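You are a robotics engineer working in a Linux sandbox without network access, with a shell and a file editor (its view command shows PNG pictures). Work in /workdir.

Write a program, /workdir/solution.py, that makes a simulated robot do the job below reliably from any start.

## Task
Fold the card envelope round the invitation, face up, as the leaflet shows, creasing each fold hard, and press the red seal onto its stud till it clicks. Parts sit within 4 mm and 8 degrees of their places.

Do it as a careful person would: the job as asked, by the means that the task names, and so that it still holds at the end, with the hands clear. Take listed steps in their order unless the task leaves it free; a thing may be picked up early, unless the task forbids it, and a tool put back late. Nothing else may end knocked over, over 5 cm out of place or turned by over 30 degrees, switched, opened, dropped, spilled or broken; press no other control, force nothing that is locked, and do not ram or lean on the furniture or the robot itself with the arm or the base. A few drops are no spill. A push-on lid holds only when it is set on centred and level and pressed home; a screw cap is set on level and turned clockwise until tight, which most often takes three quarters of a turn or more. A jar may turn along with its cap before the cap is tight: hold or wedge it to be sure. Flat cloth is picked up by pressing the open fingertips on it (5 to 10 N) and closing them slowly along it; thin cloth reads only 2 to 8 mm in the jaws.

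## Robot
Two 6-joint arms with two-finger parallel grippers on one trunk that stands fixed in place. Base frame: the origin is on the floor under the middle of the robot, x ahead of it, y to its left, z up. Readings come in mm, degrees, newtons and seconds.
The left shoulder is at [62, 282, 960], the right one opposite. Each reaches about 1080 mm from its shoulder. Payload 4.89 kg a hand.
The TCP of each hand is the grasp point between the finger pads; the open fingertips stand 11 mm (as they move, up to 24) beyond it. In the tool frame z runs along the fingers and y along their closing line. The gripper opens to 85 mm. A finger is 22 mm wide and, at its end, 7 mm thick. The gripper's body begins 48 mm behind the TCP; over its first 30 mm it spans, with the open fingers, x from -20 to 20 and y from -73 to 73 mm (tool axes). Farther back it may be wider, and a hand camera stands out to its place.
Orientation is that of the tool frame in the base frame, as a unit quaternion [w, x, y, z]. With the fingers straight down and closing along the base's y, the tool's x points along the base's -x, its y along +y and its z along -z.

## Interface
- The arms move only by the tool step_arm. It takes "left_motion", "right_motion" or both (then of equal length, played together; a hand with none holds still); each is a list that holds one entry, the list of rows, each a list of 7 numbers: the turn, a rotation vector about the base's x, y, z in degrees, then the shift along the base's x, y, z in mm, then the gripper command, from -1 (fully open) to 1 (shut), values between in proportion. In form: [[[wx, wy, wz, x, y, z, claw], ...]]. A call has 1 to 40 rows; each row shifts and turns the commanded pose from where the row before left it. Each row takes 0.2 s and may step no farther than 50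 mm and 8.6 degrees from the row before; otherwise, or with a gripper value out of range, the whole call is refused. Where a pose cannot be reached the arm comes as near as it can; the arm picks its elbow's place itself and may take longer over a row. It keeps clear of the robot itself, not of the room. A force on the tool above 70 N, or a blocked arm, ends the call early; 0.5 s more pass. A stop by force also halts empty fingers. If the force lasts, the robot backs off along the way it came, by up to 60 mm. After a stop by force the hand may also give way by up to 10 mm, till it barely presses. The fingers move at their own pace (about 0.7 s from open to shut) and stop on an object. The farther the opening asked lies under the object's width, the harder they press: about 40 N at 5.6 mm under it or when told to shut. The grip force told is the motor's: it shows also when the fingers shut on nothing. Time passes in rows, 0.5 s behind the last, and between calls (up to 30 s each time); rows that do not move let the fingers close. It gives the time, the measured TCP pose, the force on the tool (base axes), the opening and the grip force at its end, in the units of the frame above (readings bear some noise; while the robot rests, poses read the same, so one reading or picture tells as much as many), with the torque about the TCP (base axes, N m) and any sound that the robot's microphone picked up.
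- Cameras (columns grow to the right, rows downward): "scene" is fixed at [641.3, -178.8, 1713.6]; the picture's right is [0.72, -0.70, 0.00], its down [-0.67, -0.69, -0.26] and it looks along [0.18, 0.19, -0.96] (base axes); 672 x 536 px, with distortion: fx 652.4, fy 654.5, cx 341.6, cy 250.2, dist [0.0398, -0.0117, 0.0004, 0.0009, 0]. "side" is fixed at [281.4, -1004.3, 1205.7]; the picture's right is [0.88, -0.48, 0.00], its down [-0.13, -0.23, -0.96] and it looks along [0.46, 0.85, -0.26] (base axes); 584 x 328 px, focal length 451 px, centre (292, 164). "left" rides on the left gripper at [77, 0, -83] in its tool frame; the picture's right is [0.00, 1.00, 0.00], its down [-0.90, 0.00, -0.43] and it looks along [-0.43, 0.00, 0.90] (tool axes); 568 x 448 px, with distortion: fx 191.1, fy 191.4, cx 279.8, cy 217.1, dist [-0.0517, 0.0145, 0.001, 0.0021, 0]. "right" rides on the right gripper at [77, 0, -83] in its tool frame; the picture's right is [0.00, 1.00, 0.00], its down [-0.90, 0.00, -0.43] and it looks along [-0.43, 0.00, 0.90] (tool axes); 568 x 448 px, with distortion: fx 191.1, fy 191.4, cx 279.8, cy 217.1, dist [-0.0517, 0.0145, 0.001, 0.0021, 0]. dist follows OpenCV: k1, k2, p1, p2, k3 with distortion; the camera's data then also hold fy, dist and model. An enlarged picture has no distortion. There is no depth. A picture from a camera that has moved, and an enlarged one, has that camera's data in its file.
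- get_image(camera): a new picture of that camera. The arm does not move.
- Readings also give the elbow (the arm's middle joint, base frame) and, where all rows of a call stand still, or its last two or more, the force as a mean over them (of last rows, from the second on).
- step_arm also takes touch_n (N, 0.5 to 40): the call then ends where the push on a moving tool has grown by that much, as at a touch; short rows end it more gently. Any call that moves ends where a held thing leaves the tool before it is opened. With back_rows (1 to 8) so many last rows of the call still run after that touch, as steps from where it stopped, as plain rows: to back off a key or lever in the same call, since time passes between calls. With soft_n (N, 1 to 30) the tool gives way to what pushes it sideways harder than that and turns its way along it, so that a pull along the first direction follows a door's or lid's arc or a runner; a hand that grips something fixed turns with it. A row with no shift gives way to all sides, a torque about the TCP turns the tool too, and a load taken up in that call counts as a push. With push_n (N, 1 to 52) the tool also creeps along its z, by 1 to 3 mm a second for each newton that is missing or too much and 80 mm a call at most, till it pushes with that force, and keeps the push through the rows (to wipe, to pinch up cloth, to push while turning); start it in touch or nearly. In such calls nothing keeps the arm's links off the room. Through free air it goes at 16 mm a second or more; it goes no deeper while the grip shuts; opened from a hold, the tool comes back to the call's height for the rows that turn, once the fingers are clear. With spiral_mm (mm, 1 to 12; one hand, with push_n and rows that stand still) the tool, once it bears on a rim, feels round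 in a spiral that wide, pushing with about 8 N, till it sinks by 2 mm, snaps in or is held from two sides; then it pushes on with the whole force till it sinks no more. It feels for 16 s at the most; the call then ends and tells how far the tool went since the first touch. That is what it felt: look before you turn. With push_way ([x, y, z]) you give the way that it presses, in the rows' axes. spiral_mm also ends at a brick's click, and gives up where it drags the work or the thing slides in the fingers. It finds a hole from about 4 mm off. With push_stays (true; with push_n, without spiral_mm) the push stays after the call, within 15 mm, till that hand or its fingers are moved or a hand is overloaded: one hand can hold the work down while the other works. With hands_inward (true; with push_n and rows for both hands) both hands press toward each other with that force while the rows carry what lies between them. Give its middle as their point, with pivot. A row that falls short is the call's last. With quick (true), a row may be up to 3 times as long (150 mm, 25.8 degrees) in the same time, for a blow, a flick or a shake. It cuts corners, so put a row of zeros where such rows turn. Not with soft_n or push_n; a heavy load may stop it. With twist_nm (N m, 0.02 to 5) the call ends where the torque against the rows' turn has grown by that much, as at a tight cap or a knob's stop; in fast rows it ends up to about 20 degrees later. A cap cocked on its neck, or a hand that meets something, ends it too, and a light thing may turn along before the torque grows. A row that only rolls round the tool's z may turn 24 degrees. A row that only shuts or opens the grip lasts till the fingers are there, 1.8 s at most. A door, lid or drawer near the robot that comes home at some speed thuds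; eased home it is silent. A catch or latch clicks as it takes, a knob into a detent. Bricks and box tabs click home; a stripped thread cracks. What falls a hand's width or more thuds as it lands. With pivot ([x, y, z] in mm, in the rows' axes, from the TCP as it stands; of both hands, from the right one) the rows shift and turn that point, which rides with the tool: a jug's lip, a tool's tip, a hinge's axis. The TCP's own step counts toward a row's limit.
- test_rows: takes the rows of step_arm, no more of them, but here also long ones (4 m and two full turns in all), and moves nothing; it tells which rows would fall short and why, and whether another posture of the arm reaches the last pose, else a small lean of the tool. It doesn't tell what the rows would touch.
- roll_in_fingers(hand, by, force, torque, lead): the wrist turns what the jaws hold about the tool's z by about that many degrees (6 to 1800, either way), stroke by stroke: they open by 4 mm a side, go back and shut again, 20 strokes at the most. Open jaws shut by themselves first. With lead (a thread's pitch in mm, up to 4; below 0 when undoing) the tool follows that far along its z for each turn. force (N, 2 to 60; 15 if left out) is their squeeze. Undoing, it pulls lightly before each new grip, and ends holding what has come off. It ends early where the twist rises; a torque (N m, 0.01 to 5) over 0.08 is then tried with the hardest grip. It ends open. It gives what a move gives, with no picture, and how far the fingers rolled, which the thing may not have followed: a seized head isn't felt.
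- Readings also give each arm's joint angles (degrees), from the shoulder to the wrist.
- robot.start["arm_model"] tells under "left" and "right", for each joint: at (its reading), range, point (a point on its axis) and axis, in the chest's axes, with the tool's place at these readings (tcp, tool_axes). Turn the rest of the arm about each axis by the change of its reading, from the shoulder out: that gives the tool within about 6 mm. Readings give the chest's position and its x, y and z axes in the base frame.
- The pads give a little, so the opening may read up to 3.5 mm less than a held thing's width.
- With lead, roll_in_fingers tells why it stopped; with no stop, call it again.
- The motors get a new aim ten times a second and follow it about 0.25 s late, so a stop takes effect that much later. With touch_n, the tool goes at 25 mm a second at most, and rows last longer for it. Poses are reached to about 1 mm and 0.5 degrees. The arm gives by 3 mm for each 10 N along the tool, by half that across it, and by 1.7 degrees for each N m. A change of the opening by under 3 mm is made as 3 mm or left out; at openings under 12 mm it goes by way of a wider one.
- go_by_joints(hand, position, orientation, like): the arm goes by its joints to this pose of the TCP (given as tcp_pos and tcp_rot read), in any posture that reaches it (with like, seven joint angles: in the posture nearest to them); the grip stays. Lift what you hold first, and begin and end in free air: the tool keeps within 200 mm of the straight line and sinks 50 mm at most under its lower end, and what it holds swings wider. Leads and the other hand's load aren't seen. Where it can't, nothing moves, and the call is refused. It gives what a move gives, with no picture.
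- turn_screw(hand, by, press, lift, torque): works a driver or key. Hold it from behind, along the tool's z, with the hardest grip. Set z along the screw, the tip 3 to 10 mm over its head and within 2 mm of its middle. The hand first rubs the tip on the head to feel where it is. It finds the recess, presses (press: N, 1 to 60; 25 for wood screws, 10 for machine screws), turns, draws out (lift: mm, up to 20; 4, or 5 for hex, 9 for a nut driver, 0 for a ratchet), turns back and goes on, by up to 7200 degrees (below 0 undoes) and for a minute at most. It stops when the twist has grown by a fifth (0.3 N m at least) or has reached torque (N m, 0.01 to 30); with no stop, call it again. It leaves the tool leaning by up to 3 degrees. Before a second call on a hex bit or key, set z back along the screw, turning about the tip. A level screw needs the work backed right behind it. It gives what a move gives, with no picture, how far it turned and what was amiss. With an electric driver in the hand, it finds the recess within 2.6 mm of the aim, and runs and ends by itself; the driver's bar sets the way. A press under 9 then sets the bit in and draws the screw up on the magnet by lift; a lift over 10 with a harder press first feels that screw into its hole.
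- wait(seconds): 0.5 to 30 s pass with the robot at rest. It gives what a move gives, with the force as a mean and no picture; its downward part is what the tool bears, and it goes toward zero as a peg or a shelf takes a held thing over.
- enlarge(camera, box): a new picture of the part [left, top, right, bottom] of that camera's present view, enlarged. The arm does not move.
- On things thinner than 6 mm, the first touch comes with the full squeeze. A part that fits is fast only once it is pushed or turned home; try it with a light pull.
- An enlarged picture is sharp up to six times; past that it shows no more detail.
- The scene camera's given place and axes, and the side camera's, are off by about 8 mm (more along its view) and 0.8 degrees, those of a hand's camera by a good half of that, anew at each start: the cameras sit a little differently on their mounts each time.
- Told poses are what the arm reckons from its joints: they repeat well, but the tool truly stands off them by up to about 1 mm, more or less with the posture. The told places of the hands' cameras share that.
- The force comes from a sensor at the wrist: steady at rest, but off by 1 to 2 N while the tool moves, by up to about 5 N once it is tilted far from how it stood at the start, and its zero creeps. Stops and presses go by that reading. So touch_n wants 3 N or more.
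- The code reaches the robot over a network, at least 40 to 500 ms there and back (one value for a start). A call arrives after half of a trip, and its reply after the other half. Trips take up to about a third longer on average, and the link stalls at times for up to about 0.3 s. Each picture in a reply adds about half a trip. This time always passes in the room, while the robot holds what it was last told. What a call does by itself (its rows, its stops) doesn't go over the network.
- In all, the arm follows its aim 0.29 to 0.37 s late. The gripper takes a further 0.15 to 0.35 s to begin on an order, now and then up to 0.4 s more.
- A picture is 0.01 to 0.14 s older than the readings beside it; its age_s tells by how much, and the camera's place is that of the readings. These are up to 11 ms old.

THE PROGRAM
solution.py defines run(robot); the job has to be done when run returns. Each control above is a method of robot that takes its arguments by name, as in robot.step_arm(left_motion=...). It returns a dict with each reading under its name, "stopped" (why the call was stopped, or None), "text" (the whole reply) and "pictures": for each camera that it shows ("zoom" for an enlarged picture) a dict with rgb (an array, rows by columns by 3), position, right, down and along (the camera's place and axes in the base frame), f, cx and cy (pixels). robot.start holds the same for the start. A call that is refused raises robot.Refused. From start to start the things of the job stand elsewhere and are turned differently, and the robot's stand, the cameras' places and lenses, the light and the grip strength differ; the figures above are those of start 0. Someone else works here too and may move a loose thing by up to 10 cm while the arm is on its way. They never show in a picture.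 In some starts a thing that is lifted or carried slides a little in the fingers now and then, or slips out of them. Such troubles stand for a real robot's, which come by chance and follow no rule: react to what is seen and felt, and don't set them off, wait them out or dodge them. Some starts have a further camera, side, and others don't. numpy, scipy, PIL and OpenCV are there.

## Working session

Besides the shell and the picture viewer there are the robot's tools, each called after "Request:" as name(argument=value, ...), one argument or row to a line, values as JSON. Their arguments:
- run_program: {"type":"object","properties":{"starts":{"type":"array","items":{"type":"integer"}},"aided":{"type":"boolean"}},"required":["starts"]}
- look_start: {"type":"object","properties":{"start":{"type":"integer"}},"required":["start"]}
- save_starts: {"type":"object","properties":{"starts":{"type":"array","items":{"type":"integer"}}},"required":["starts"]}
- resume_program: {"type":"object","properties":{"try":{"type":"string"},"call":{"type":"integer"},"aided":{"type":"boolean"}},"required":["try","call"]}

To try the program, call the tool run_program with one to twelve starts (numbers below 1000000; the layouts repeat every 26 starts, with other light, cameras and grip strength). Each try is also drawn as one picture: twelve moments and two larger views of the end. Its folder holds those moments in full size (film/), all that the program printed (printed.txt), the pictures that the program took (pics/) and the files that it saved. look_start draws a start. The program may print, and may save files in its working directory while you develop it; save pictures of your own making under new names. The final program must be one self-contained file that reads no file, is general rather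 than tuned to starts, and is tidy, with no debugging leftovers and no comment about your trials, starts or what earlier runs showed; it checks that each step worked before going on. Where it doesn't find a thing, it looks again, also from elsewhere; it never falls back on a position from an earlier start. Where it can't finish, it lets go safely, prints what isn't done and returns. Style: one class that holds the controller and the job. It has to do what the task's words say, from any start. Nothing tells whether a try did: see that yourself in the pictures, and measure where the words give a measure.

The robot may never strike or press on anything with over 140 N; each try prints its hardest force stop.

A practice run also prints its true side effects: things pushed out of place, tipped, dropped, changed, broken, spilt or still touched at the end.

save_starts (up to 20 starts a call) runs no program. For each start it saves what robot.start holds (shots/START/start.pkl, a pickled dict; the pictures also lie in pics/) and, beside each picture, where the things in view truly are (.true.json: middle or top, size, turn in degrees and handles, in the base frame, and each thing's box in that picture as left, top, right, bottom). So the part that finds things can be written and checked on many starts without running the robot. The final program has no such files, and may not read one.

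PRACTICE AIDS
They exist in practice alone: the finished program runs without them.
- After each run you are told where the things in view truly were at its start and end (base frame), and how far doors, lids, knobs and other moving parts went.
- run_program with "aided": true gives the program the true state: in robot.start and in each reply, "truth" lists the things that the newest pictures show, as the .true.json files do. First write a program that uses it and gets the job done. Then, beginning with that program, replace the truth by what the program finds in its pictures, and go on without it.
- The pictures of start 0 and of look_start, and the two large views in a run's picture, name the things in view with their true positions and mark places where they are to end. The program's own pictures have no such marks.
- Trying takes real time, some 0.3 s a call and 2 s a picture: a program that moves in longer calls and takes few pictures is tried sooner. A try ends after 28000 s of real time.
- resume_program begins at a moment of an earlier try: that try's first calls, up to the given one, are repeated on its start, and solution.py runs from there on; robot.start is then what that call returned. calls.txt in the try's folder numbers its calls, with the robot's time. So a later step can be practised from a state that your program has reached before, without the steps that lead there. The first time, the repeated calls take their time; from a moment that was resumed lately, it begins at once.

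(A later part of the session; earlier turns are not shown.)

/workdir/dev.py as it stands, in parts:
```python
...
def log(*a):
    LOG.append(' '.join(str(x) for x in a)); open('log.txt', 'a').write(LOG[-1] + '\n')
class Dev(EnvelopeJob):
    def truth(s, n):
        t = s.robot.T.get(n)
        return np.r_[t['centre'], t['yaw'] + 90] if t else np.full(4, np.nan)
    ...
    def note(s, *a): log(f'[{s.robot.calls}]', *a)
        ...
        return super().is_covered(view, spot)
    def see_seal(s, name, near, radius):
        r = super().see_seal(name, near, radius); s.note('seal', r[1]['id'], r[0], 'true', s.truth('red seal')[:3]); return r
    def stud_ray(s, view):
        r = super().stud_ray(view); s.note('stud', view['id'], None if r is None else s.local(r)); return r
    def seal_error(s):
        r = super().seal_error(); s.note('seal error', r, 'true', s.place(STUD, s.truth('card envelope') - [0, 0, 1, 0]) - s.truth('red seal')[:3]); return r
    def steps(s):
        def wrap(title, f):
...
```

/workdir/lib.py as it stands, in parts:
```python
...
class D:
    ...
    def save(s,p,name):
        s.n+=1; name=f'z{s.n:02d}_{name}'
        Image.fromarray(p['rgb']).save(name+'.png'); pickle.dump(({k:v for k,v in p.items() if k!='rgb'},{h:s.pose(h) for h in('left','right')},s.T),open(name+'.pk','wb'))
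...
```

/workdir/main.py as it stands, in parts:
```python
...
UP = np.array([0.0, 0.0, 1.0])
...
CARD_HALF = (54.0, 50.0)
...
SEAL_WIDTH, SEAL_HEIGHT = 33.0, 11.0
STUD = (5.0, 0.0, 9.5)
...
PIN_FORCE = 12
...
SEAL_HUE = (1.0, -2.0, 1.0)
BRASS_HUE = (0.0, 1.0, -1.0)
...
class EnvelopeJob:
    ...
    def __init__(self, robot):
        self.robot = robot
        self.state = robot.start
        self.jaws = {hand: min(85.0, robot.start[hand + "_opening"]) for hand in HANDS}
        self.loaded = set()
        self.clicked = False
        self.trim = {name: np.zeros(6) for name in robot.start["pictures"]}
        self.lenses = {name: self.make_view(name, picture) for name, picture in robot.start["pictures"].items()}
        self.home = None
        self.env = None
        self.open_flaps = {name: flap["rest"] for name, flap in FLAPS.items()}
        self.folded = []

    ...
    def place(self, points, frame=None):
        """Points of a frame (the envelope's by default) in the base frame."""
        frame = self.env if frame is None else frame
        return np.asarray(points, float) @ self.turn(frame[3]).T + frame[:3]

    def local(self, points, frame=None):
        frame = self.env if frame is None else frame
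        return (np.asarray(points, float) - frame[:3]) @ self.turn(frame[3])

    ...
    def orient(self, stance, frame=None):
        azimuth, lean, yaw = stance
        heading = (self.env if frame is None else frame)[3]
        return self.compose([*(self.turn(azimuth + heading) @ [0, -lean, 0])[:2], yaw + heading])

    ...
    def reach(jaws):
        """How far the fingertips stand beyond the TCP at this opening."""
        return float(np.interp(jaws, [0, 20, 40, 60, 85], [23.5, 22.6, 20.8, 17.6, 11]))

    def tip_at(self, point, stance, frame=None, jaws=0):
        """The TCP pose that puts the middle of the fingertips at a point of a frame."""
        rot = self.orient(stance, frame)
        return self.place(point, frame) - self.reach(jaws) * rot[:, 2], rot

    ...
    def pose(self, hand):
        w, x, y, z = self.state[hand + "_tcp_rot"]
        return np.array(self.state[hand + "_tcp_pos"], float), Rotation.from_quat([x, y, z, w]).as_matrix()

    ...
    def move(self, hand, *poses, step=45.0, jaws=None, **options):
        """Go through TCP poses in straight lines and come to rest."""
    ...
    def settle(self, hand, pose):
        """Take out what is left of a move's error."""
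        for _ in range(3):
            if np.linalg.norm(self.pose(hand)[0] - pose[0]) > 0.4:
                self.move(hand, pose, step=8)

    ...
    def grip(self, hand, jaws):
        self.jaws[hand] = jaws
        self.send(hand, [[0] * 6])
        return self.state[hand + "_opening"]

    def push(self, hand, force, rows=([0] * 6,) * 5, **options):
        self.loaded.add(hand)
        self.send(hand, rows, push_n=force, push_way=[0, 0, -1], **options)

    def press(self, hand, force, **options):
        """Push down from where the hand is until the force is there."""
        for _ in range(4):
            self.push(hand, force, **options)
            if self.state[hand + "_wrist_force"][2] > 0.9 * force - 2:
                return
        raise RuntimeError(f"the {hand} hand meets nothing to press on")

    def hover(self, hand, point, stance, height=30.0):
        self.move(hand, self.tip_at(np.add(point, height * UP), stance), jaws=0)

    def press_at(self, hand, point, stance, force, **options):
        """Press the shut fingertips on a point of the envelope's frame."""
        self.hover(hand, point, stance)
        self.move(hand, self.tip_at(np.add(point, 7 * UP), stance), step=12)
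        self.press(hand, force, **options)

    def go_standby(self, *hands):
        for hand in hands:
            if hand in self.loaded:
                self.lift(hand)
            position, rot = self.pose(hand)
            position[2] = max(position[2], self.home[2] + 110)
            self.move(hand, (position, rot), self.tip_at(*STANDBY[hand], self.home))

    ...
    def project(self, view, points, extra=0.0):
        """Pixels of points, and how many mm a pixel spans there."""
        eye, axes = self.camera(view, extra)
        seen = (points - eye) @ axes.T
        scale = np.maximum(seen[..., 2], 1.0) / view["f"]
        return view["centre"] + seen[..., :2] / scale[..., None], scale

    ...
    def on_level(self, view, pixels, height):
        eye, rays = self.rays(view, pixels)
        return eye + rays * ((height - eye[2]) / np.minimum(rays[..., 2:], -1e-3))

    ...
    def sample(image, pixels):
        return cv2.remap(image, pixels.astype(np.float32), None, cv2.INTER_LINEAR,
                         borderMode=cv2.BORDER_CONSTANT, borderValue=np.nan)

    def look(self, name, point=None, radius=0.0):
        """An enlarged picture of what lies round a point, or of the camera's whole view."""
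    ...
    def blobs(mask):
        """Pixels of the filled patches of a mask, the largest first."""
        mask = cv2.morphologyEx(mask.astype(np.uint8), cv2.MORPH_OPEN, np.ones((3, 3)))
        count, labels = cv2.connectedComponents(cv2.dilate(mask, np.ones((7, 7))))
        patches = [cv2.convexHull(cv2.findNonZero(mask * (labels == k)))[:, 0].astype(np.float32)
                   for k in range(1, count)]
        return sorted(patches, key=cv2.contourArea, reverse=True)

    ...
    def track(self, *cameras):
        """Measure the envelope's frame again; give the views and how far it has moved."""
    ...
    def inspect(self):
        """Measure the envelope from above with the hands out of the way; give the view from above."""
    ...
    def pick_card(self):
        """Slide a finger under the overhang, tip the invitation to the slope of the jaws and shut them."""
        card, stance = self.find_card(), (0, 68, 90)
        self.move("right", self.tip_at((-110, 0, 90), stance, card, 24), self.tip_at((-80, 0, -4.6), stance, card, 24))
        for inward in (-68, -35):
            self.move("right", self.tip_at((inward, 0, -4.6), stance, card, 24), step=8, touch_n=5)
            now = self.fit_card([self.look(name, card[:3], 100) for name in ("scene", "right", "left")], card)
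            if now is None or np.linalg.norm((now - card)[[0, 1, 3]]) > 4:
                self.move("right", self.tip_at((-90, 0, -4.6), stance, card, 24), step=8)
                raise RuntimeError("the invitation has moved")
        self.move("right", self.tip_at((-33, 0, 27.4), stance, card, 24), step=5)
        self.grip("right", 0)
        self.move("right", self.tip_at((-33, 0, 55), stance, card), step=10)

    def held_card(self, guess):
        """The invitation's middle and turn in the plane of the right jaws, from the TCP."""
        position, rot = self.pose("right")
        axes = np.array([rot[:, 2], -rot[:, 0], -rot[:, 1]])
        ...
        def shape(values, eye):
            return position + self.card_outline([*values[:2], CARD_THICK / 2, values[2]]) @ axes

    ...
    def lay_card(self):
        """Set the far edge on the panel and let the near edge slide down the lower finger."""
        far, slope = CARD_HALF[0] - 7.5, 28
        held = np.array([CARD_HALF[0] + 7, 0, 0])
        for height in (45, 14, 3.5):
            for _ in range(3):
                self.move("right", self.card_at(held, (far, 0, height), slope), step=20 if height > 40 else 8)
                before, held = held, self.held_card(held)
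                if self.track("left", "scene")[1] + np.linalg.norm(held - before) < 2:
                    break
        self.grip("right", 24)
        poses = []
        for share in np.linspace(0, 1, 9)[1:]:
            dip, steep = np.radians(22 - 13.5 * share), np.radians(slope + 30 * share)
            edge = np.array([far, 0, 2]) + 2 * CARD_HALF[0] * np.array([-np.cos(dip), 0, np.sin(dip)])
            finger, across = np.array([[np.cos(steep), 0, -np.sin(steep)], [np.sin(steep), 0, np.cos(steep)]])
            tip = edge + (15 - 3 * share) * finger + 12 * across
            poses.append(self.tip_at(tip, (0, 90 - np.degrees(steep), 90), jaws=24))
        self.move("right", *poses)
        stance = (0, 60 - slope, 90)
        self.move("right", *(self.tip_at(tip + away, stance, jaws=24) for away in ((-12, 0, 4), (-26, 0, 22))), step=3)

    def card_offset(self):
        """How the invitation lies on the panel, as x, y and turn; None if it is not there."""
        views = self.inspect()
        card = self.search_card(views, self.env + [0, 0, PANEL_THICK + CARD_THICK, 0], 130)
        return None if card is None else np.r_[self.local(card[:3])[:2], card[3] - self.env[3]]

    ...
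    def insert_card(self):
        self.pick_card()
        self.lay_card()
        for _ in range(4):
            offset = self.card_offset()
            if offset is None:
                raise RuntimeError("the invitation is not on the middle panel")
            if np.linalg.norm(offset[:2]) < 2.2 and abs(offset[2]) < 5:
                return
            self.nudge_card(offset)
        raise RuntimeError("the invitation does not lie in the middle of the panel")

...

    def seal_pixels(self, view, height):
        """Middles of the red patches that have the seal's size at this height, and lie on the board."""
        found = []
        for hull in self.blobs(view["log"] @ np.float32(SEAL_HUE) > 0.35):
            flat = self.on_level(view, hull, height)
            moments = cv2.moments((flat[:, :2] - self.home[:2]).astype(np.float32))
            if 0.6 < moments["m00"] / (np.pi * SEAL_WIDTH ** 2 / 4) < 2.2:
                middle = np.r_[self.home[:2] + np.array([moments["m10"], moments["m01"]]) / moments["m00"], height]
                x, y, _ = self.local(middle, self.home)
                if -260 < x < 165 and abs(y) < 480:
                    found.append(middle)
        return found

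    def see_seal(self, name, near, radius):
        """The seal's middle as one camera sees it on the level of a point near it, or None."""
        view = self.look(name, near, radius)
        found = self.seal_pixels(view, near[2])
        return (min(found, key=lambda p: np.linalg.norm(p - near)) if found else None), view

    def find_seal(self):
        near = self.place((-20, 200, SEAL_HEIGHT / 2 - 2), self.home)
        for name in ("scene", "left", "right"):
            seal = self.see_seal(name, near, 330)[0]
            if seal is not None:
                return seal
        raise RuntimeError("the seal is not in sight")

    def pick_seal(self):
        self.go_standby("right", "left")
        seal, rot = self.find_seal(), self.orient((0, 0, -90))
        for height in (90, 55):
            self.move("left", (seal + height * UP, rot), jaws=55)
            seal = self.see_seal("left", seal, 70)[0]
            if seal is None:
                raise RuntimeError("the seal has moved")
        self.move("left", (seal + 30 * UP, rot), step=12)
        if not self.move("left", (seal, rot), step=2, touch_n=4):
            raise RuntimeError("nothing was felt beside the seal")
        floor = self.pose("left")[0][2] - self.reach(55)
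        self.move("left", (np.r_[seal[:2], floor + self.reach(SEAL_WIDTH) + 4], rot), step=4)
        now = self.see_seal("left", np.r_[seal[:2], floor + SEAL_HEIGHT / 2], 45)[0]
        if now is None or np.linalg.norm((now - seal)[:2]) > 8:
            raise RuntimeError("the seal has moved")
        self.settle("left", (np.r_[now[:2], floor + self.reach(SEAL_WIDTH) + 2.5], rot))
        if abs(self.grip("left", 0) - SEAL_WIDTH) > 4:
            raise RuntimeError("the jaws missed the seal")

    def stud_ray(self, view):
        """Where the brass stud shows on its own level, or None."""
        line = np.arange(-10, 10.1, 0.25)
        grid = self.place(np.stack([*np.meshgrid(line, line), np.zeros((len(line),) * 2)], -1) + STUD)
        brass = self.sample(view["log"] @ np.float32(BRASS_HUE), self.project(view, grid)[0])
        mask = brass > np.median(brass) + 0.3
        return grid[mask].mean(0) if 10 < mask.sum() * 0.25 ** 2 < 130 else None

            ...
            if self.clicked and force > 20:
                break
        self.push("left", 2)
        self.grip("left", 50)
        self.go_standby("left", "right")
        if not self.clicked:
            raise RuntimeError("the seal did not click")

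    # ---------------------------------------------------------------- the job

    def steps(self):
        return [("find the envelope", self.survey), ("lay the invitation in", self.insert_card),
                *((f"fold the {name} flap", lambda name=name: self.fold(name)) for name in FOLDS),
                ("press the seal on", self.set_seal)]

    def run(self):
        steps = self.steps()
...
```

View /workdir/view/a.png

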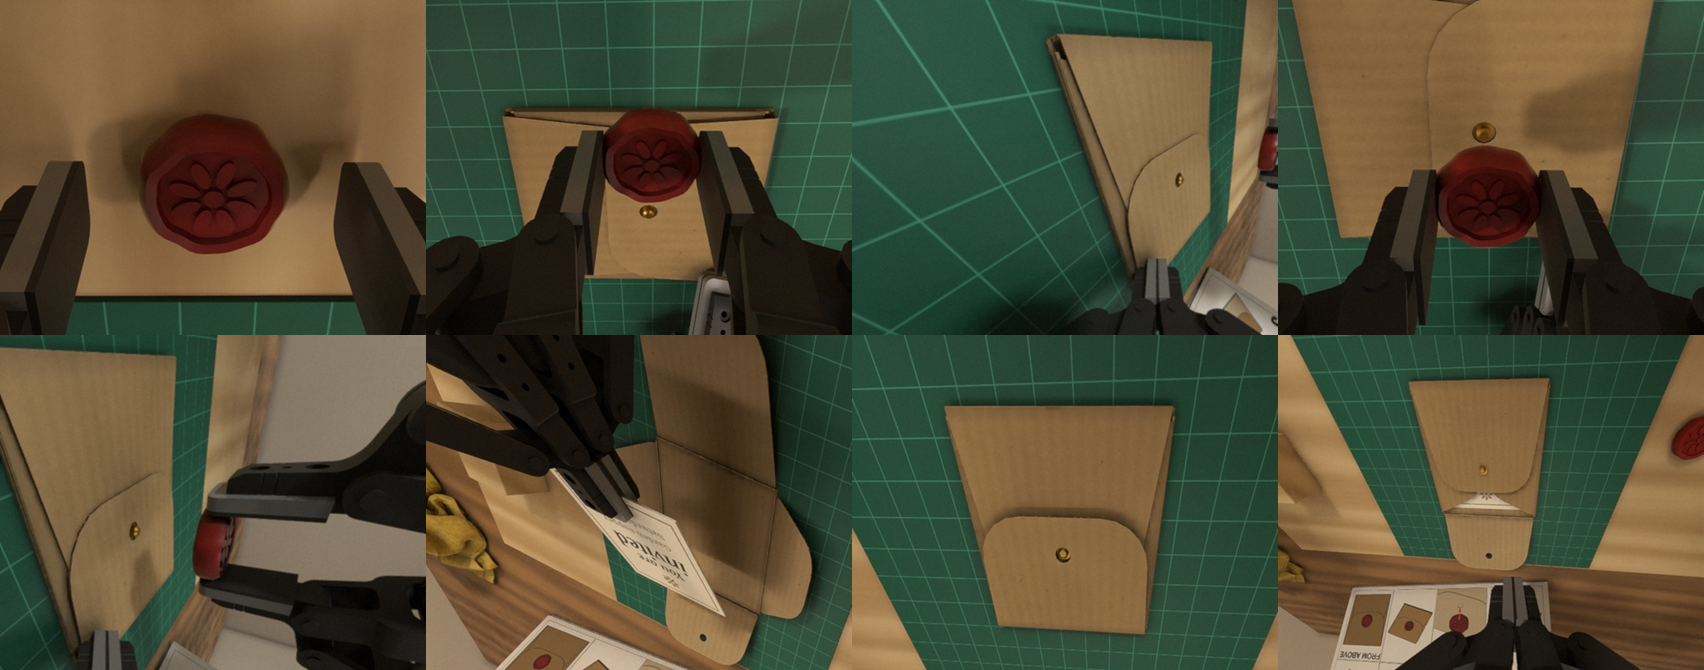

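```bash
cd /workdir && python3 - <<'EOF'
s=open('main.py').read()
a=s.index('    def seal_pixels(self'); b=s.index('    def find_seal(self')
s=s[:a]+'''    def red_patches(self, view):
        return self.blobs(view["log"] @ np.float32(SEAL_HUE) > 0.35)

    def see_seal(self, name, near, radius):
        """The seal's middle as one camera sees it on the level of a point near it, or None."""
        view = self.look(name, near, radius)
        found = []
        for hull in self.red_patches(view):
            moments = cv2.moments((self.on_level(view, hull, near[2]) - near)[:, :2].astype(np.float32))
            if 0.6 < moments["m00"] / (np.pi * SEAL_WIDTH ** 2 / 4) < 2.2:
                middle = near + np.array([moments["m10"], moments["m01"], 0]) / moments["m00"]
                x, y, _ = self.local(middle, self.home)
                if -260 < x < 165 and abs(y) < 480:
                    found.append(middle)
        return min(found, key=lambda middle: np.linalg.norm(middle - near), default=None)

'''+s[b:]
s=s.replace('seal = self.see_seal(name, near, 330)[0]','seal = self.see_seal(name, near, 330)').replace('self.see_seal("left", seal, 70)[0]','self.see_seal("left", seal, 70)').replace('SEAL_HEIGHT / 2], 45)[0]','SEAL_HEIGHT / 2], 45)')
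a=s.index('    def stud_ray(self'); b=s.index('    # ---------------------------------------------------------------- the job')
s=s[:a]+'''    def see_stud(self, name):
        """The brass stud's middle as one camera sees it on the stud's level."""
        view = self.look(name, self.place(STUD), 25)
        line = np.arange(-10, 10.1, 0.25)
        grid = self.place(np.stack([*np.meshgrid(line, line), np.zeros((len(line),) * 2)], -1) + STUD)
        brass = self.sample(view["log"] @ np.float32(BRASS_HUE), self.project(view, grid)[0])
        mask = brass > np.median(brass) + 0.3
        if not 10 < mask.sum() * 0.25 ** 2 < 130:
            raise RuntimeError("the stud does not show in the flap's hole")
        return grid[mask].mean(0)

    def held_seal(self):
        """The held seal's middle: its height as the right camera sees it, its place as the left one does."""
        if not self.holds("left"):
            raise RuntimeError("the seal has left the hand")
        middle = self.pose("left")[0] - (self.reach(SEAL_WIDTH) + 2.5 - SEAL_HEIGHT / 2) * UP
        view = self.look("right", middle, 40)
        for hull in self.red_patches(view)[:1]:
            eye, rays = self.rays(view, hull)
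            points = eye + rays * np.linalg.norm((middle - eye)[:2]) / np.linalg.norm(rays[:, :2], axis=1, keepdims=True)
            middle[2] += np.clip((points[:, 2].min() + points[:, 2].max()) / 2 - middle[2], -6, 6)
        middle = self.see_seal("left", middle, 45)
        if middle is None:
            raise RuntimeError("the seal is not in the hand")
        return middle

    def set_seal(self):
        """Hold the top flap down, bring the seal over the stud and press it until it clicks."""
        if not self.holds("left"):
            self.pick_seal()
        stance = (0, 0, -90)
        rot, position = self.orient(stance), self.pose("left")[0]
        beside = self.place(np.add(STUD, (0, 70, 60)))
        self.move("left", (np.r_[position[:2], beside[2]], rot), (beside, rot), step=20)
        pin, pin_stance = (48, -46, 8), (75, 55, -15)
        self.hover("right", pin, pin_stance, 60)
        self.track("left", "right", "scene")
        self.press_at("right", pin, pin_stance, PIN_FORCE, push_stays=True)
        self.track("left", "right", "scene")
        self.move("left", (self.place(STUD) + 64 * UP, rot), step=20)
        stud = self.see_stud("left")
        goal = self.pose("left")[0] + stud - self.held_seal() + (SEAL_HEIGHT / 2 + 5) * UP
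        self.move("left", (goal, rot), step=5)
        self.settle("left", (goal, rot))
        self.clicked = False
        for force in (5, 15, 25, 33):
            self.press("left", force)
            if self.clicked and force > 20:
                break
        self.push("left", 2)
        self.grip("left", 50)
        if not self.clicked:
            self.press_at("left", self.local(stud) + SEAL_HEIGHT * UP, stance, 50)
        self.go_standby("left", "right")
        if not self.clicked:
            raise RuntimeError("the seal did not click")
        self.inspect()
        seal = self.see_seal("left", self.place(STUD) + 4.5 * UP, 60)
        self.go_standby("left")
        if seal is None or np.linalg.norm((self.local(seal) - STUD)[:2]) > 4:
            raise RuntimeError("the seal does not sit on the stud")

'''+s[b:]
s=s.replace('''    def push(self, hand, force,''','''    def holds(self, hand):
        return self.jaws[hand] == 0 and self.state[hand + "_opening"] > 0.6

    def push(self, hand, force,''')
s=s.replace('''        self.pick_card()
        self.lay_card()
''','''        if not self.holds("right") and (not self.card_taken or self.card_offset() is None):
            self.pick_card()
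        if self.holds("right"):
            self.lay_card()
''')
s=s.replace('''        self.grip("right", 0)
        self.move("right", self.tip_at((-33, 0, 55), stance, card), step=10)
''','''        self.grip("right", 0)
        self.card_taken = True
        self.move("right", self.tip_at((-33, 0, 55), stance, card), step=10)
        if not self.holds("right"):
            raise RuntimeError("the jaws missed the invitation")
''')
s=s.replace("        self.clicked = False\n        self.trim","        self.clicked = False\n        self.card_taken = False\n        self.trim")
s=s.replace("far, slope = CARD_HALF[0] - 7.5, 28","far, slope = CARD_HALF[0] - 5, 28")
open('main.py','w').write(s)
d=open('dev.py').read()
a=d.index('    def see_seal'); b=d.index('    def steps')
d=d[:a]+'''    def see_seal(s, name, near, radius):
        r = super().see_seal(name, near, radius); s.note('seal', s.robot.n, name, r, 'true', s.truth('red seal')[:3], s.robot.T.get('red seal', {}).get('tilt')); return r
    def see_stud(s, name):
        r = super().see_stud(name); s.note('stud', s.robot.n, s.local(r), r, 'true', s.place(STUD, s.truth('card envelope') - [0, 0, 1, 0])); return r
    def held_seal(s):
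        r = super().held_seal(); s.note('held seal', r - s.pose('left')[0]); return r
'''+d[b:]
open('dev.py','w').write(d)
EOF
cat main.py dev.py > solution.py && python3 -c "import solution"
```

```text
(no output)
```

Request:
run_program(
  starts=[0,1,2,3,4,24],
  aided=true,
)

```text
start 0: the program ran to its end; ended at 601 s after 358 calls; force stops 0; side effects: none; picture: runs/023_start0/film.png
truly, at the start (base frame, mm): card envelope middle [805.0, 27.0, 751.0], turned -89.0 degrees; thick invitation middle [812.0, -218.0, 789.0], turned -89.0 degrees; red seal middle [782.0, 216.0, 753.0], turned -20.0 degrees; card envelope left flap middle [804.0, 109.0, 759.0], turned to 19.9 degrees (shut 180.0, open 0.0); card envelope long flap middle [700.0, 25.0, 761.0], turned to 13.6 degrees (shut 180.0, open 0.0); envelope board middle [787.0, 26.0, 764.0], turned -89.0 degrees; card envelope right flap middle [807.0, -56.0, 759.0], turned to 19.9 degrees (shut 180.0, open 0.0); card envelope top flap middle [906.0, 28.0, 761.0], turned to 14.6 degrees (shut 180.0, open 0.0)
truly, at the end (base frame, mm): card envelope middle [816.0, 30.0, 751.0], turned -92.0 degrees; thick invitation middle [814.0, 28.0, 752.0], turned -92.0 degrees; red seal middle [821.0, 30.0, 764.0], turned -18.0 degrees; card envelope left flap middle [817.0, 64.0, 754.0], turned to 179.7 degrees (shut 180.0, open 0.0); card envelope long flap middle [796.0, 31.0, 756.0], turned to 180.1 degrees (shut 180.0, open 0.0); card envelope top flap middle [841.0, 28.0, 758.0], turned to 179.7 degrees (shut 180.0, open 0.0); envelope board middle [788.0, 27.0, 764.0], turned -89.0 degrees; card envelope right flap middle [814.0, -5.0, 754.0], turned to 179.7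 degrees (shut 180.0, open 0.0); yellow t-shirt middle [979.0, -474.0, 772.0], its own corners (two of the hem, then the upper outer ends) [[974.0, -394.0, 741.0], [983.0, -466.0, 741.0], [881.0, -523.0, 741.0], [1056.0, -419.0, 741.0]], the middle of its top edge [957.0, -557.0, 745.0], 20% lying open
truly, parts that move: card envelope left flap turns from 180 (shut) to 0 (open) degrees: 19.9 at the start, 19.9 to 180.1 on the way, 179.7 at the end; card envelope long flap turns from 180 (shut) to 0 (open) degrees: 13.6 at the start, 13.6 to 180.1 on the way, 180.1 at the end; card envelope right flap turns from 180 (shut) to 0 (open) degrees: 19.9 at the start, 19.5 to 180.1 on the way, 179.7 at the end; card envelope top flap turns from 180 (shut) to 0 (open) degrees: 14.6 at the start, 14.6 to 180.1 on the way, 179.7 at the end
press the seal on: the seal did not click
press the seal on: the seal did not click
The envelope is folded and sealed.

start 1: the program ran to its end; ended at 614 s after 373 calls; force stops 0; side effects: none; picture: runs/023_start1/film.png
truly, at the start (base frame, mm): card envelope middle [814.0, 42.0, 751.0], turned -90.0 degrees; thick invitation middle [815.0, -203.0, 789.0], turned -90.0 degrees; red seal middle [769.0, 350.0, 753.0], turned -51.0 degrees; card envelope left flap middle [814.0, 124.0, 759.0], turned to 19.9 degrees (shut 180.0, open 0.0); card envelope long flap middle [708.0, 42.0, 761.0], turned to 13.6 degrees (shut 180.0, open 0.0)
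truly, at the end (base frame, mm): card envelope middle [830.0, 50.0, 751.0], turned -94.0 degrees; thick invitation middle [829.0, 48.0, 752.0], turned -93.0 degrees; red seal middle [835.0, 50.0, 764.0], turned -57.0 degrees; card envelope left flap middle [832.0, 85.0, 754.0], turned to 179.7 degrees (shut 180.0, open 0.0); card envelope long flap middle [810.0, 52.0, 756.0], turned to 180.1 degrees (shut 180.0, open 0.0); card envelope top flap middle [855.0, 48.0, 758.0], turned to 179.7 degrees (shut 180.0, open 0.0); envelope board middle [796.0, 42.0, 764.0], turned -90.0 degrees; card envelope right flap middle [828.0, 16.0, 754.0], turned to 179.7 degrees (shut 180.0, open 0.0); yellow t-shirt middle [979.0, -474.0, 772.0], its own corners (two of the hem, then the upper outer ends) [[974.0, -394.0, 741.0], [983.0, -466.0, 741.0], [881.0, -523.0, 741.0], [1056.0, -419.0, 741.0]], the middle of its top edge [957.0, -557.0, 745.0], 20% lying open; envelope leaflet middle [1120.0, -9.0, 873.0], turned -94.0 degrees
truly, parts that move: card envelope left flap turns from 180 (shut) to 0 (open) degrees: 19.9 at the start, 19.9 to 180.1 on the way, 179.7 at the end; card envelope long flap turns from 180 (shut) to 0 (open) degrees: 13.6 at the start, 13.6 to 180.1 on the way, 180.1 at the end; card envelope top flap turns from 180 (shut) to 0 (open) degrees: 14.6 at the start, 14.6 to 180.1 on the way, 179.7 at the end; card envelope right flap turns from 180 (shut) to 0 (open) degrees: 19.9 at the start, 19.9 to 180.1 on the way, 179.7 at the end
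press the seal on: the seal did not click
press the seal on: the seal did not click
The envelope is folded and sealed.

start 2: the program ran to its end; ended at 476 s after 262 calls; force stops 0; side effects: none; picture: runs/023_start2/film.png
truly, at the start (base frame, mm): card envelope middle [855.0, 143.0, 751.0], turned -89.0 degrees; thick invitation middle [861.0, -102.0, 789.0], turned -89.0 degrees; red seal middle [819.0, 406.0, 753.0], turned 77.0 degrees; card envelope long flap middle [749.0, 141.0, 761.0], turned to 13.6 degrees (shut 180.0, open 0.0); card envelope left flap middle [853.0, 225.0, 759.0], turned to 19.9 degrees (shut 180.0, open 0.0)
truly, at the end (base frame, mm): card envelope middle [863.0, 147.0, 751.0], turned -89.0 degrees; thick invitation middle [862.0, 146.0, 752.0], turned -91.0 degrees; red seal middle [868.0, 147.0, 764.0], turned 77.0 degrees; card envelope left flap middle [862.0, 181.0, 754.0], turned to 179.7 degrees (shut 180.0, open 0.0); card envelope long flap middle [843.0, 147.0, 756.0], turned to 180.1 degrees (shut 180.0, open 0.0); card envelope top flap middle [888.0, 147.0, 758.0], turned to 179.7 degrees (shut 180.0, open 0.0); envelope board middle [837.0, 143.0, 764.0], turned -89.0 degrees; card envelope right flap middle [863.0, 112.0, 754.0], turned to 179.7 degrees (shut 180.0, open 0.0); yellow t-shirt middle [1029.0, -374.0, 772.0], its own corners (two of the hem, then the upper outer ends) [[1024.0, -294.0, 741.0], [1033.0, -366.0, 741.0], [931.0, -423.0, 741.0], [1106.0, -319.0, 741.0]], the middle of its top edge [1007.0, -457.0, 745.0], 20% lying open; envelope leaflet middle [1169.0, 179.0, 873.0], turned -84.0 degrees
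truly, parts that move: card envelope long flap turns from 180 (shut) to 0 (open) degrees: 13.6 at the start, 13.6 to 180.1 on the way, 180.1 at the end; card envelope left flap turns from 180 (shut) to 0 (open) degrees: 19.9 at the start, 19.9 to 180.1 on the way, 179.7 at the end; card envelope top flap turns from 180 (shut) to 0 (open) degrees: 14.6 at the start, 14.6 to 180.1 on the way, 179.7 at the end; card envelope right flap turns from 180 (shut) to 0 (open) degrees: 19.9 at the start, 19.3 to 180.1 on the way, 179.7 at the end
The envelope is folded and sealed.

start 3: the program ran to its end; ended at 668 s after 371 calls; force stops 0; side effects: none; picture: runs/023_start3/film.png
truly, at the start (base frame, mm): card envelope middle [855.0, 80.0, 751.0], turned -91.0 degrees; thick invitation middle [851.0, -165.0, 789.0], turned -91.0 degrees; red seal middle [858.0, 385.0, 753.0], turned 107.0 degrees; card envelope long flap middle [750.0, 82.0, 761.0], turned to 13.6 degrees (shut 180.0, open 0.0); card envelope right flap middle [853.0, -3.0, 759.0], turned to 19.9 degrees (shut 180.0, open 0.0); card envelope left flap middle [857.0, 162.0, 759.0], turned to 19.9 degrees (shut 180.0, open 0.0); envelope board middle [837.0, 80.0, 764.0], turned -91.0 degrees
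truly, at the end (base frame, mm): card envelope middle [867.0, 81.0, 751.0], turned -95.0 degrees; thick invitation middle [866.0, 82.0, 752.0], turned -95.0 degrees; red seal middle [871.0, 86.0, 765.0], turned 104.0 degrees; card envelope left flap middle [870.0, 116.0, 754.0], turned to 179.7 degrees (shut 180.0, open 0.0); card envelope long flap middle [847.0, 83.0, 756.0], turned to 180.1 degrees (shut 180.0, open 0.0); card envelope top flap middle [891.0, 79.0, 757.0], turned to 180.1 degrees (shut 180.0, open 0.0); envelope board middle [837.0, 80.0, 764.0], turned -91.0 degrees; card envelope right flap middle [863.0, 47.0, 754.0], turned to 179.7 degrees (shut 180.0, open 0.0); yellow t-shirt middle [1029.0, -424.0, 772.0], its own corners (two of the hem, then the upper outer ends) [[1024.0, -344.0, 741.0], [1033.0, -416.0, 741.0], [931.0, -473.0, 741.0], [1106.0, -369.0, 741.0]], the middle of its top edge [1007.0, -507.0, 745.0], 20% lying open
truly, parts that move: card envelope long flap turns from 180 (shut) to 0 (open) degrees: 13.6 at the start, 13.6 to 180.1 on the way, 180.1 at the end; card envelope right flap turns from 180 (shut) to 0 (open) degrees: 19.9 at the start, 19.9 to 180.1 on the way, 179.7 at the end; card envelope left flap turns from 180 (shut) to 0 (open) degrees: 19.9 at the start, 19.9 to 180.1 on the way, 179.7 at the end; card envelope top flap turns from 180 (shut) to 0 (open) degrees: 14.6 at the start, 14.6 to 180.1 on the way, 180.1 at the end
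press the seal on: the seal did not click
press the seal on: the seal did not click
press the seal on: the seal did not click
Not done: press the seal on

start 4: the program ran to its end; ended at 471 s after 318 calls; force stops 0; side effects: none; picture: runs/023_start4/film.png
truly, at the start (base frame, mm): card envelope middle [816.0, 19.0, 751.0], turned -91.0 degrees; thick invitation middle [812.0, -226.0, 789.0], turned -91.0 degrees; red seal middle [810.0, 302.0, 753.0], turned 123.0 degrees; card envelope long flap middle [711.0, 22.0, 761.0], turned to 13.6 degrees (shut 180.0, open 0.0); card envelope right flap middle [814.0, -63.0, 759.0], turned to 19.9 degrees (shut 180.0, open 0.0); envelope board middle [798.0, 20.0, 764.0], turned -91.0 degrees
truly, at the end (base frame, mm): card envelope middle [829.0, 22.0, 751.0], turned -94.0 degrees; thick invitation middle [829.0, 20.0, 752.0], turned -93.0 degrees; red seal middle [834.0, 22.0, 764.0], turned 122.0 degrees; card envelope left flap middle [832.0, 57.0, 754.0], turned to 179.7 degrees (shut 180.0, open 0.0); card envelope long flap middle [809.0, 24.0, 756.0], turned to 180.1 degrees (shut 180.0, open 0.0); card envelope top flap middle [854.0, 20.0, 758.0], turned to 179.7 degrees (shut 180.0, open 0.0); envelope board middle [799.0, 20.0, 764.0], turned -91.0 degrees; card envelope right flap middle [827.0, -12.0, 754.0], turned to 179.7 degrees (shut 180.0, open 0.0); yellow t-shirt middle [979.0, -474.0, 772.0], its own corners (two of the hem, then the upper outer ends) [[974.0, -394.0, 741.0], [983.0, -466.0, 741.0], [881.0, -523.0, 741.0], [1056.0, -419.0, 741.0]], the middle of its top edge [957.0, -557.0, 745.0], 20% lying open; envelope leaflet middle [1131.0, -29.0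, 873.0], turned -90.0 degrees
truly, parts that move: card envelope long flap turns from 180 (shut) to 0 (open) degrees: 13.6 at the start, 13.6 to 180.1 on the way, 180.1 at the end; card envelope right flap turns from 180 (shut) to 0 (open) degrees: 19.9 at the start, 19.9 to 180.1 on the way, 179.7 at the end; card envelope left flap turns from 180 (shut) to 0 (open) degrees: 19.9 at the start, 19.8 to 180.1 on the way, 179.7 at the end; card envelope top flap turns from 180 (shut) to 0 (open) degrees: 14.6 at the start, 14.6 to 180.1 on the way, 179.7 at the end
press the seal on: the seal did not click
The envelope is folded and sealed.

start 24: the program ran to its end; ended at 563 s after 334 calls; force stops 0; side effects: none; picture: runs/023_start24/film.png
truly, at the start (base frame, mm): card envelope middle [815.0, 80.0, 751.0], turned -86.0 degrees; thick invitation middle [834.0, -165.0, 789.0], turned -86.0 degrees; red seal middle [759.0, 351.0, 753.0], turned 37.0 degrees; card envelope left flap middle [809.0, 162.0, 759.0], turned to 19.9 degrees (shut 180.0, open 0.0); card envelope long flap middle [709.0, 72.0, 761.0], turned to 13.6 degrees (shut 180.0, open 0.0); envelope board middle [797.0, 78.0, 764.0], turned -86.0 degrees
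truly, at the end (base frame, mm): card envelope middle [823.0, 85.0, 751.0], turned -87.0 degrees; thick invitation middle [825.0, 84.0, 752.0], turned -87.0 degrees; red seal middle [828.0, 85.0, 764.0], turned 37.0 degrees; card envelope left flap middle [821.0, 119.0, 754.0], turned to 179.7 degrees (shut 180.0, open 0.0); card envelope long flap middle [803.0, 84.0, 756.0], turned to 180.1 degrees (shut 180.0, open 0.0); card envelope top flap middle [848.0, 86.0, 758.0], turned to 179.7 degrees (shut 180.0, open 0.0); envelope board middle [797.0, 79.0, 764.0], turned -86.0 degrees; card envelope right flap middle [825.0, 50.0, 754.0], turned to 179.7 degrees (shut 180.0, open 0.0); yellow t-shirt middle [979.0, -474.0, 772.0], its own corners (two of the hem, then the upper outer ends) [[974.0, -394.0, 741.0], [983.0, -466.0, 741.0], [881.0, -523.0, 741.0], [1056.0, -419.0, 741.0]], the middle of its top edge [957.0, -557.0, 745.0], 20% lying open
truly, parts that move: card envelope left flap turns from 180 (shut) to 0 (open) degrees: 19.9 at the start, 19.9 to 180.1 on the way, 179.7 at the end; card envelope long flap turns from 180 (shut) to 0 (open) degrees: 13.6 at the start, 13.6 to 180.1 on the way, 180.1 at the end; card envelope top flap turns from 180 (shut) to 0 (open) degrees: 14.6 at the start, 14.6 to 180.1 on the way, 179.7 at the end; card envelope right flap turns from 180 (shut) to 0 (open) degrees: 19.9 at the start, 11.7 to 180.1 on the way, 179.7 at the end
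press the seal on: the seal did not click
The envelope is folded and sealed.
```

```bash
cd /workdir; sed -n '/press the seal/,$p' runs/023_start0/log.txt | grep -v '>>.*force on the tool' | cut -c1-170 | head -48; for s in 1 2 3 4 24; do echo "--- $s"; sed -n '/press the seal/,$p' runs/023_start$s/log.txt | grep -E 'stud|held|left push|heard|!!!' | cut -c1-130 | head -13; done
```

```text
[215] ===== press the seal on t=379
[218] seal 65 scene [782.  216.8 753.6] true [782. 216. 753.] 0
[220] seal 66 left [781.7 216.  753.6] true [782. 216. 753.] 0
[222] seal 67 left [781.6 215.9 753.6] true [782. 216. 753.] 0
[224] left touch  tcp [-26.4 188.4  17. ] F [-0.5  0.4  1.4]
[226] seal 68 left [781.6 216.1 754.2] true [782. 216. 753.] 0
[228] left grip 0 32.8 39.9
[233] fit envelope 069l,070r,071s [810.1  27.8 750.1   0.6] err [ 0.1 -0.2  0.1 -0.4] ang [] true le178 lo178 ri178 to175 hits [52 78 85] 1.00 0.3s
[236] right push 12 tcp [ 43.8 -64.5  26.9] F [-2.1 -0.4 11.9]
[239] fit envelope 072l,073r,074s [810.6  27.9 750.1   0.7] err [-0.4 -0.1  0.1 -0.3] ang [] true le179 lo180 ri179 to180 hits [62 90 88] 0.99 0.3s
[241] stud 75 [4.7 2.  9.5] [815.2  30.  759.6] true [816.   28.1 759.5]
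[243] seal 77 left [815.6  27.  802.9] true [816.  29. 804.] 0
[243] held seal [  0.1  -1.1 -19.9]
[247] left push 5 tcp [ 4.4  3.4 35. ] F [-2.   0.8  6.4]
[248] left push 15 tcp [ 4.7  3.2 35. ] F [-4.7  2.1 16.1]
[249] left push 25 tcp [ 5.3  2.9 34.9] F [-7.2  3.1 25.1]
[250] left push 33 tcp [ 5.6  3.1 33.9] F [-6.1  3.8 32.1]
[251] left push 2 tcp [ 4.6  3.3 34. ] F [1.4 0.4 2.4]
[252] left grip 50 50.4 0.2
[256] left push 50 tcp [ 5.2  1.7 43.8] F [-10.2   5.   41.7]
[257] left push 50 tcp [ 6.   1.2 43.7] F [-10.5   4.5  50.2]
[261] !!!! the seal did not click
[263] ===== press the seal on t=457
[266] seal 78 scene [815.9  35.9 753.6] true [814.  33. 765.] 7
[268] seal 79 left [813.8  26.7 753.6] true [814.  33. 765.] 7
[270] seal 80 left [814.2  26.  753.6] true [814.  33. 765.] 7
[272] left touch  tcp [ 4.7 -2.2 27. ] F [-1.3  0.9  1.6]
[274] seal 81 left [813.8  31.6 764.2] true [814.  33. 765.] 7
[276] left grip 0 33.1 39.8
[281] fit envelope 082l,083r,084s [811.2  27.9 750.1   0.3] err [-0.8 -0.1  0.1  0.3] ang [] true le178 lo178 ri178 to175 hits [45 80 84] 0.99 0.3s
[284] right push 12 tcp [ 42.9 -64.8  26.9] F [-1.4 -0.7 11.3]
[287] fit envelope 085l,086r,087s [811.7  27.9 750.1   0.3] err [-0.3 -0.1  0.1  0.3] ang [] true le179 lo180 ri179 to180 hits [53 90 88] 1.00 0.3s
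[289] stud 88 [4.9 1.9 9.5] [816.6  29.8 759.6] true [817.   28.  759.5]
[291] seal 90 left [816.8  29.  806.3] true [817.  30. 806.] 7
[291] held seal [  0.2   1.1 -17.2]
[296] left push 5 tcp [ 5.3  1.2 33.3] F [-0.6  0.4  5. ]
[297] left push 15 tcp [ 5.5  1.1 33. ] F [-3.   1.4 14.4]
[298] left push 25 tcp [ 5.7  0.9 33. ] F [-3.8  1.1 25. ]
[299] left push 33 tcp [ 6.5  0.6 31.4] F [-5.4  0.3 32.8]
[300] left push 2 tcp [ 5.2  1.4 31.6] F [-0.2  0.4  2.1]
[301] left grip 50 50.0 0.1
[305] left push 50 tcp [ 5.   2.2 43.9] F [-11.    5.1  41.9]
[306] left push 50 tcp [ 5.8  1.6 43.6] F [-11.2   4.3  49. ]
[310] !!!! the seal did not click
[312] ===== press the seal on t=533
[315] seal 91 scene [819.4  35.3 753.6] true [817.  33. 765.] 7
[317] seal 92 left [817.   26.5 753.6] true [817.  33. 765.] 7
[319] seal 93 left [816.9  25.5 753.6] true [817.  33. 765.] 7
--- 1
[249] stud 80 [6.  2.3 9.5] [830.4  48.7 760.1] true [830.   46.9 759.5]
[251] held seal [ -0.3  -0.7 -20.9]
[256] left push 5 tcp [ 7.2  2.7 35.6] F [-0.4  0.9  7.7]
[257] left push 15 tcp [ 7.6  2.5 35.5] F [-2.8  1.3 15.2]
[258] left push 25 tcp [ 7.6  2.7 35. ] F [-3.4  3.  25.8]
[259] left push 33 tcp [ 7.9  2.6 35. ] F [-3.3  1.6 32.2]
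[260] left push 2 tcp [ 7.2  3.  35.1] F [ 3.2 -0.2  3. ]
[265] left push 50 tcp [ 6.   2.2 44.1] F [-9.6  4.3 40.5]
[266] left push 50 tcp [ 7.2  1.8 44.1] F [-9.3  3.8 51.5]
[270] !!!! the seal did not click
[300] stud 93 [6.  2.1 9.5] [831.8  49.2 760.1] true [831.   46.8 759.5]
[302] held seal [ -0.3   1.2 -17.9]
[305] left push 5 tcp [ 6.9  1.2 33.7] F [ 0.2 -0.1  6. ]
--- 2
[244] stud 76 [5.1 0.9 9.5] [866.3 145.8 759.6] true [867.  146.1 759.5]
[246] held seal [  0.1   0.1 -20.2]
[248] left push 5 tcp [ 5.1  0.5 35. ] F [-0.1 -0.4  3.5]
[249] left push 15 tcp [ 5.7  0.5 34.9] F [-1.7 -2.4 15.4]
   >> [250] heard: snap
[250] left push 25 tcp [ 5.7  0.3 33.7] F [-6.1 -1.1 25.2]
[251] left push 2 tcp [ 5.3  0.5 33.7] F [ 2.2 -2.7  1.9]
--- 3
[247] stud 80 [6.6 1.9 9.5] [867.8  85.5 761.1] true [867.   82.8 759.5]
[249] held seal [  0.4  -2.1 -21.3]
[254] left push 5 tcp [ 6.2  4.2 35.5] F [-1.1  1.1  5.4]
[255] left push 15 tcp [ 6.5  4.  35.5] F [-3.9  1.6 15.5]
[256] left push 25 tcp [ 6.9  4.3 34.9] F [-4.2  2.9 25.1]
[257] left push 33 tcp [ 7.3  4.  34.9] F [-6.3  4.  34. ]
[258] left push 2 tcp [ 7.   4.1 34.9] F [2.1 0.9 3.1]
[263] left push 50 tcp [ 7.2  1.1 44.3] F [-10.8   2.4  40. ]
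[264] left push 50 tcp [ 8.2  0.8 44.1] F [-9.7  2.7 49.1]
[268] !!!! the seal did not click
[298] stud 93 [6.6 2.2 9.5] [869.9  84.5 761.1] true [869.   81.7 759.5]
[300] held seal [  0.3   0.3 -17.8]
[305] left push 5 tcp [ 6.9  1.5 33.2] F [0.  0.6 5.3]
--- 4
[248] stud 80 [6.3 2.  9.5] [830.5  21.8 761. ] true [830.   20.8 759.5]
[250] held seal [  0.   -1.9 -20.6]
[255] left push 5 tcp [ 6.   3.9 35.2] F [-3.1  0.4  6.8]
[256] left push 15 tcp [ 6.3  3.6 35.2] F [-5.7  1.4 15.6]
[257] left push 25 tcp [ 6.5  3.4 35.2] F [-6.8  1.3 25.6]
[258] left push 33 tcp [ 6.8  3.1 34.9] F [-7.8  2.  32.1]
[259] left push 2 tcp [ 6.7  3.9 35.1] F [-1.4 -0.7  2.2]
[264] left push 50 tcp [ 6.4  2.1 44.3] F [-11.7   5.   42.1]
[265] left push 50 tcp [ 7.2  1.7 44.5] F [-10.2   5.   48.9]
[269] !!!! the seal did not click
[297] stud 93 [6.2 1.7 9.5] [832.6  20.8 761. ] true [832.   19.7 759.5]
[299] held seal [ -0.   -0.3 -17.9]
[303] left push 5 tcp [ 7.2  1.9 33. ] F [-1.3  0.3  4.8]
--- 24
[265] stud 81 [5.8 0.5 9.5] [826.3  84.  760. ] true [826.   82.3 759.5]
[267] held seal [  0.3  -0.4 -19.5]
[271] left push 5 tcp [ 6.1  0.6 34.5] F [-0.5 -0.1  5.5]
[272] left push 15 tcp [ 6.2  0.5 34.5] F [-3.3  0.7 14.8]
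[273] left push 25 tcp [ 6.5  0.2 34.5] F [-3.4  1.3 23.3]
[274] left push 33 tcp [ 6.4  0.  34.6] F [-5.5  2.  32.2]
[275] left push 2 tcp [ 5.6  0.3 34.6] F [ 0.8 -0.2  2.5]
[280] left push 50 tcp [ 5.7 -0.5 44.2] F [-11.1   3.9  41.2]
[281] left push 50 tcp [ 6.5 -0.6 43.8] F [-10.7   2.1  49.7]
[285] !!!! the seal did not click
[313] stud 94 [6.1 0.6 9.5] [828.3  84.  760. ] true [828.   82.3 759.5]
[315] held seal [  0.2   0.4 -17. ]
[320] left push 5 tcp [ 5.9 -0.6 32.8] F [-0.1 -0.1  4.5]
```

```bash
cd /workdir && cat > off.py <<'EOF'
import pickle,glob,numpy as np,cv2
from PIL import Image
from main import *
np.set_printoptions(precision=1,suppress=True,linewidth=200)
def load(run,n):
    f=glob.glob(f'runs/{run}/z{n:03d}_*.pk')[0]; P=pickle.load(open(f,'rb')); raw=np.array(Image.open(f[:-2]+'jpg'))
    sm=cv2.GaussianBlur(raw.astype('f4'),(0,0),.8); v=dict(P['view'],rgb=sm,log=np.log(sm+4),raw=raw)
    j=object.__new__(EnvelopeJob); j.trim=P['trim']; j.env=P['env']; j.home=P['home']; j.open_flaps=P['open']; j.folded=P['folded']; j.P=P
    return j,v
def show(ims,cols,scale=1):
    ims=[cv2.resize(np.ascontiguousarray(i if i.ndim==3 else np.dstack([i]*3)).astype('u1'),None,fx=scale,fy=scale,interpolation=cv2.INTER_AREA) for i in ims]
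    h=max(i.shape[0] for i in ims); w=max(i.shape[1] for i in ims); out=np.zeros((h*((len(ims)-1)//cols+1),w*cols,3),'u1')
    for k,i in enumerate(ims): out[k//cols*h:k//cols*h+i.shape[0],k%cols*w:k%cols*w+i.shape[1]]=i
    Image.fromarray(out).save('view/a.png')
EOF
cat > t5.py <<'EOF'
from off import *
a=[];b=[];c=[]
for s,n in ((0,75),(1,80),(2,76),(3,80),(24,81)):
    j,v=load(f'023_start{s}',n)
    line=np.arange(-10,10.1,1/15); g=j.place(np.stack([*np.meshgrid(line,line),np.zeros((len(line),)*2)],-1)+STUD)
    px=j.project(v,g)[0]; a.append(cv2.remap(v['raw'],px.astype('f4'),None,1))
    br=j.sample(v['log']@np.float32(BRASS_HUE),px); b.append(np.clip((br-np.median(br))*200+60,0,255))
    j,v=load(f'023_start{s}',n+1); im=v['raw'].copy()
    for h in j.red_patches(v)[:1]: cv2.polylines(im,[h.astype('i4')],True,(0,255,0))
    c.append(im[70:371,130:431])
show(a+b+c,5)
EOF
python3 t5.py
```

```text
(no output)
```

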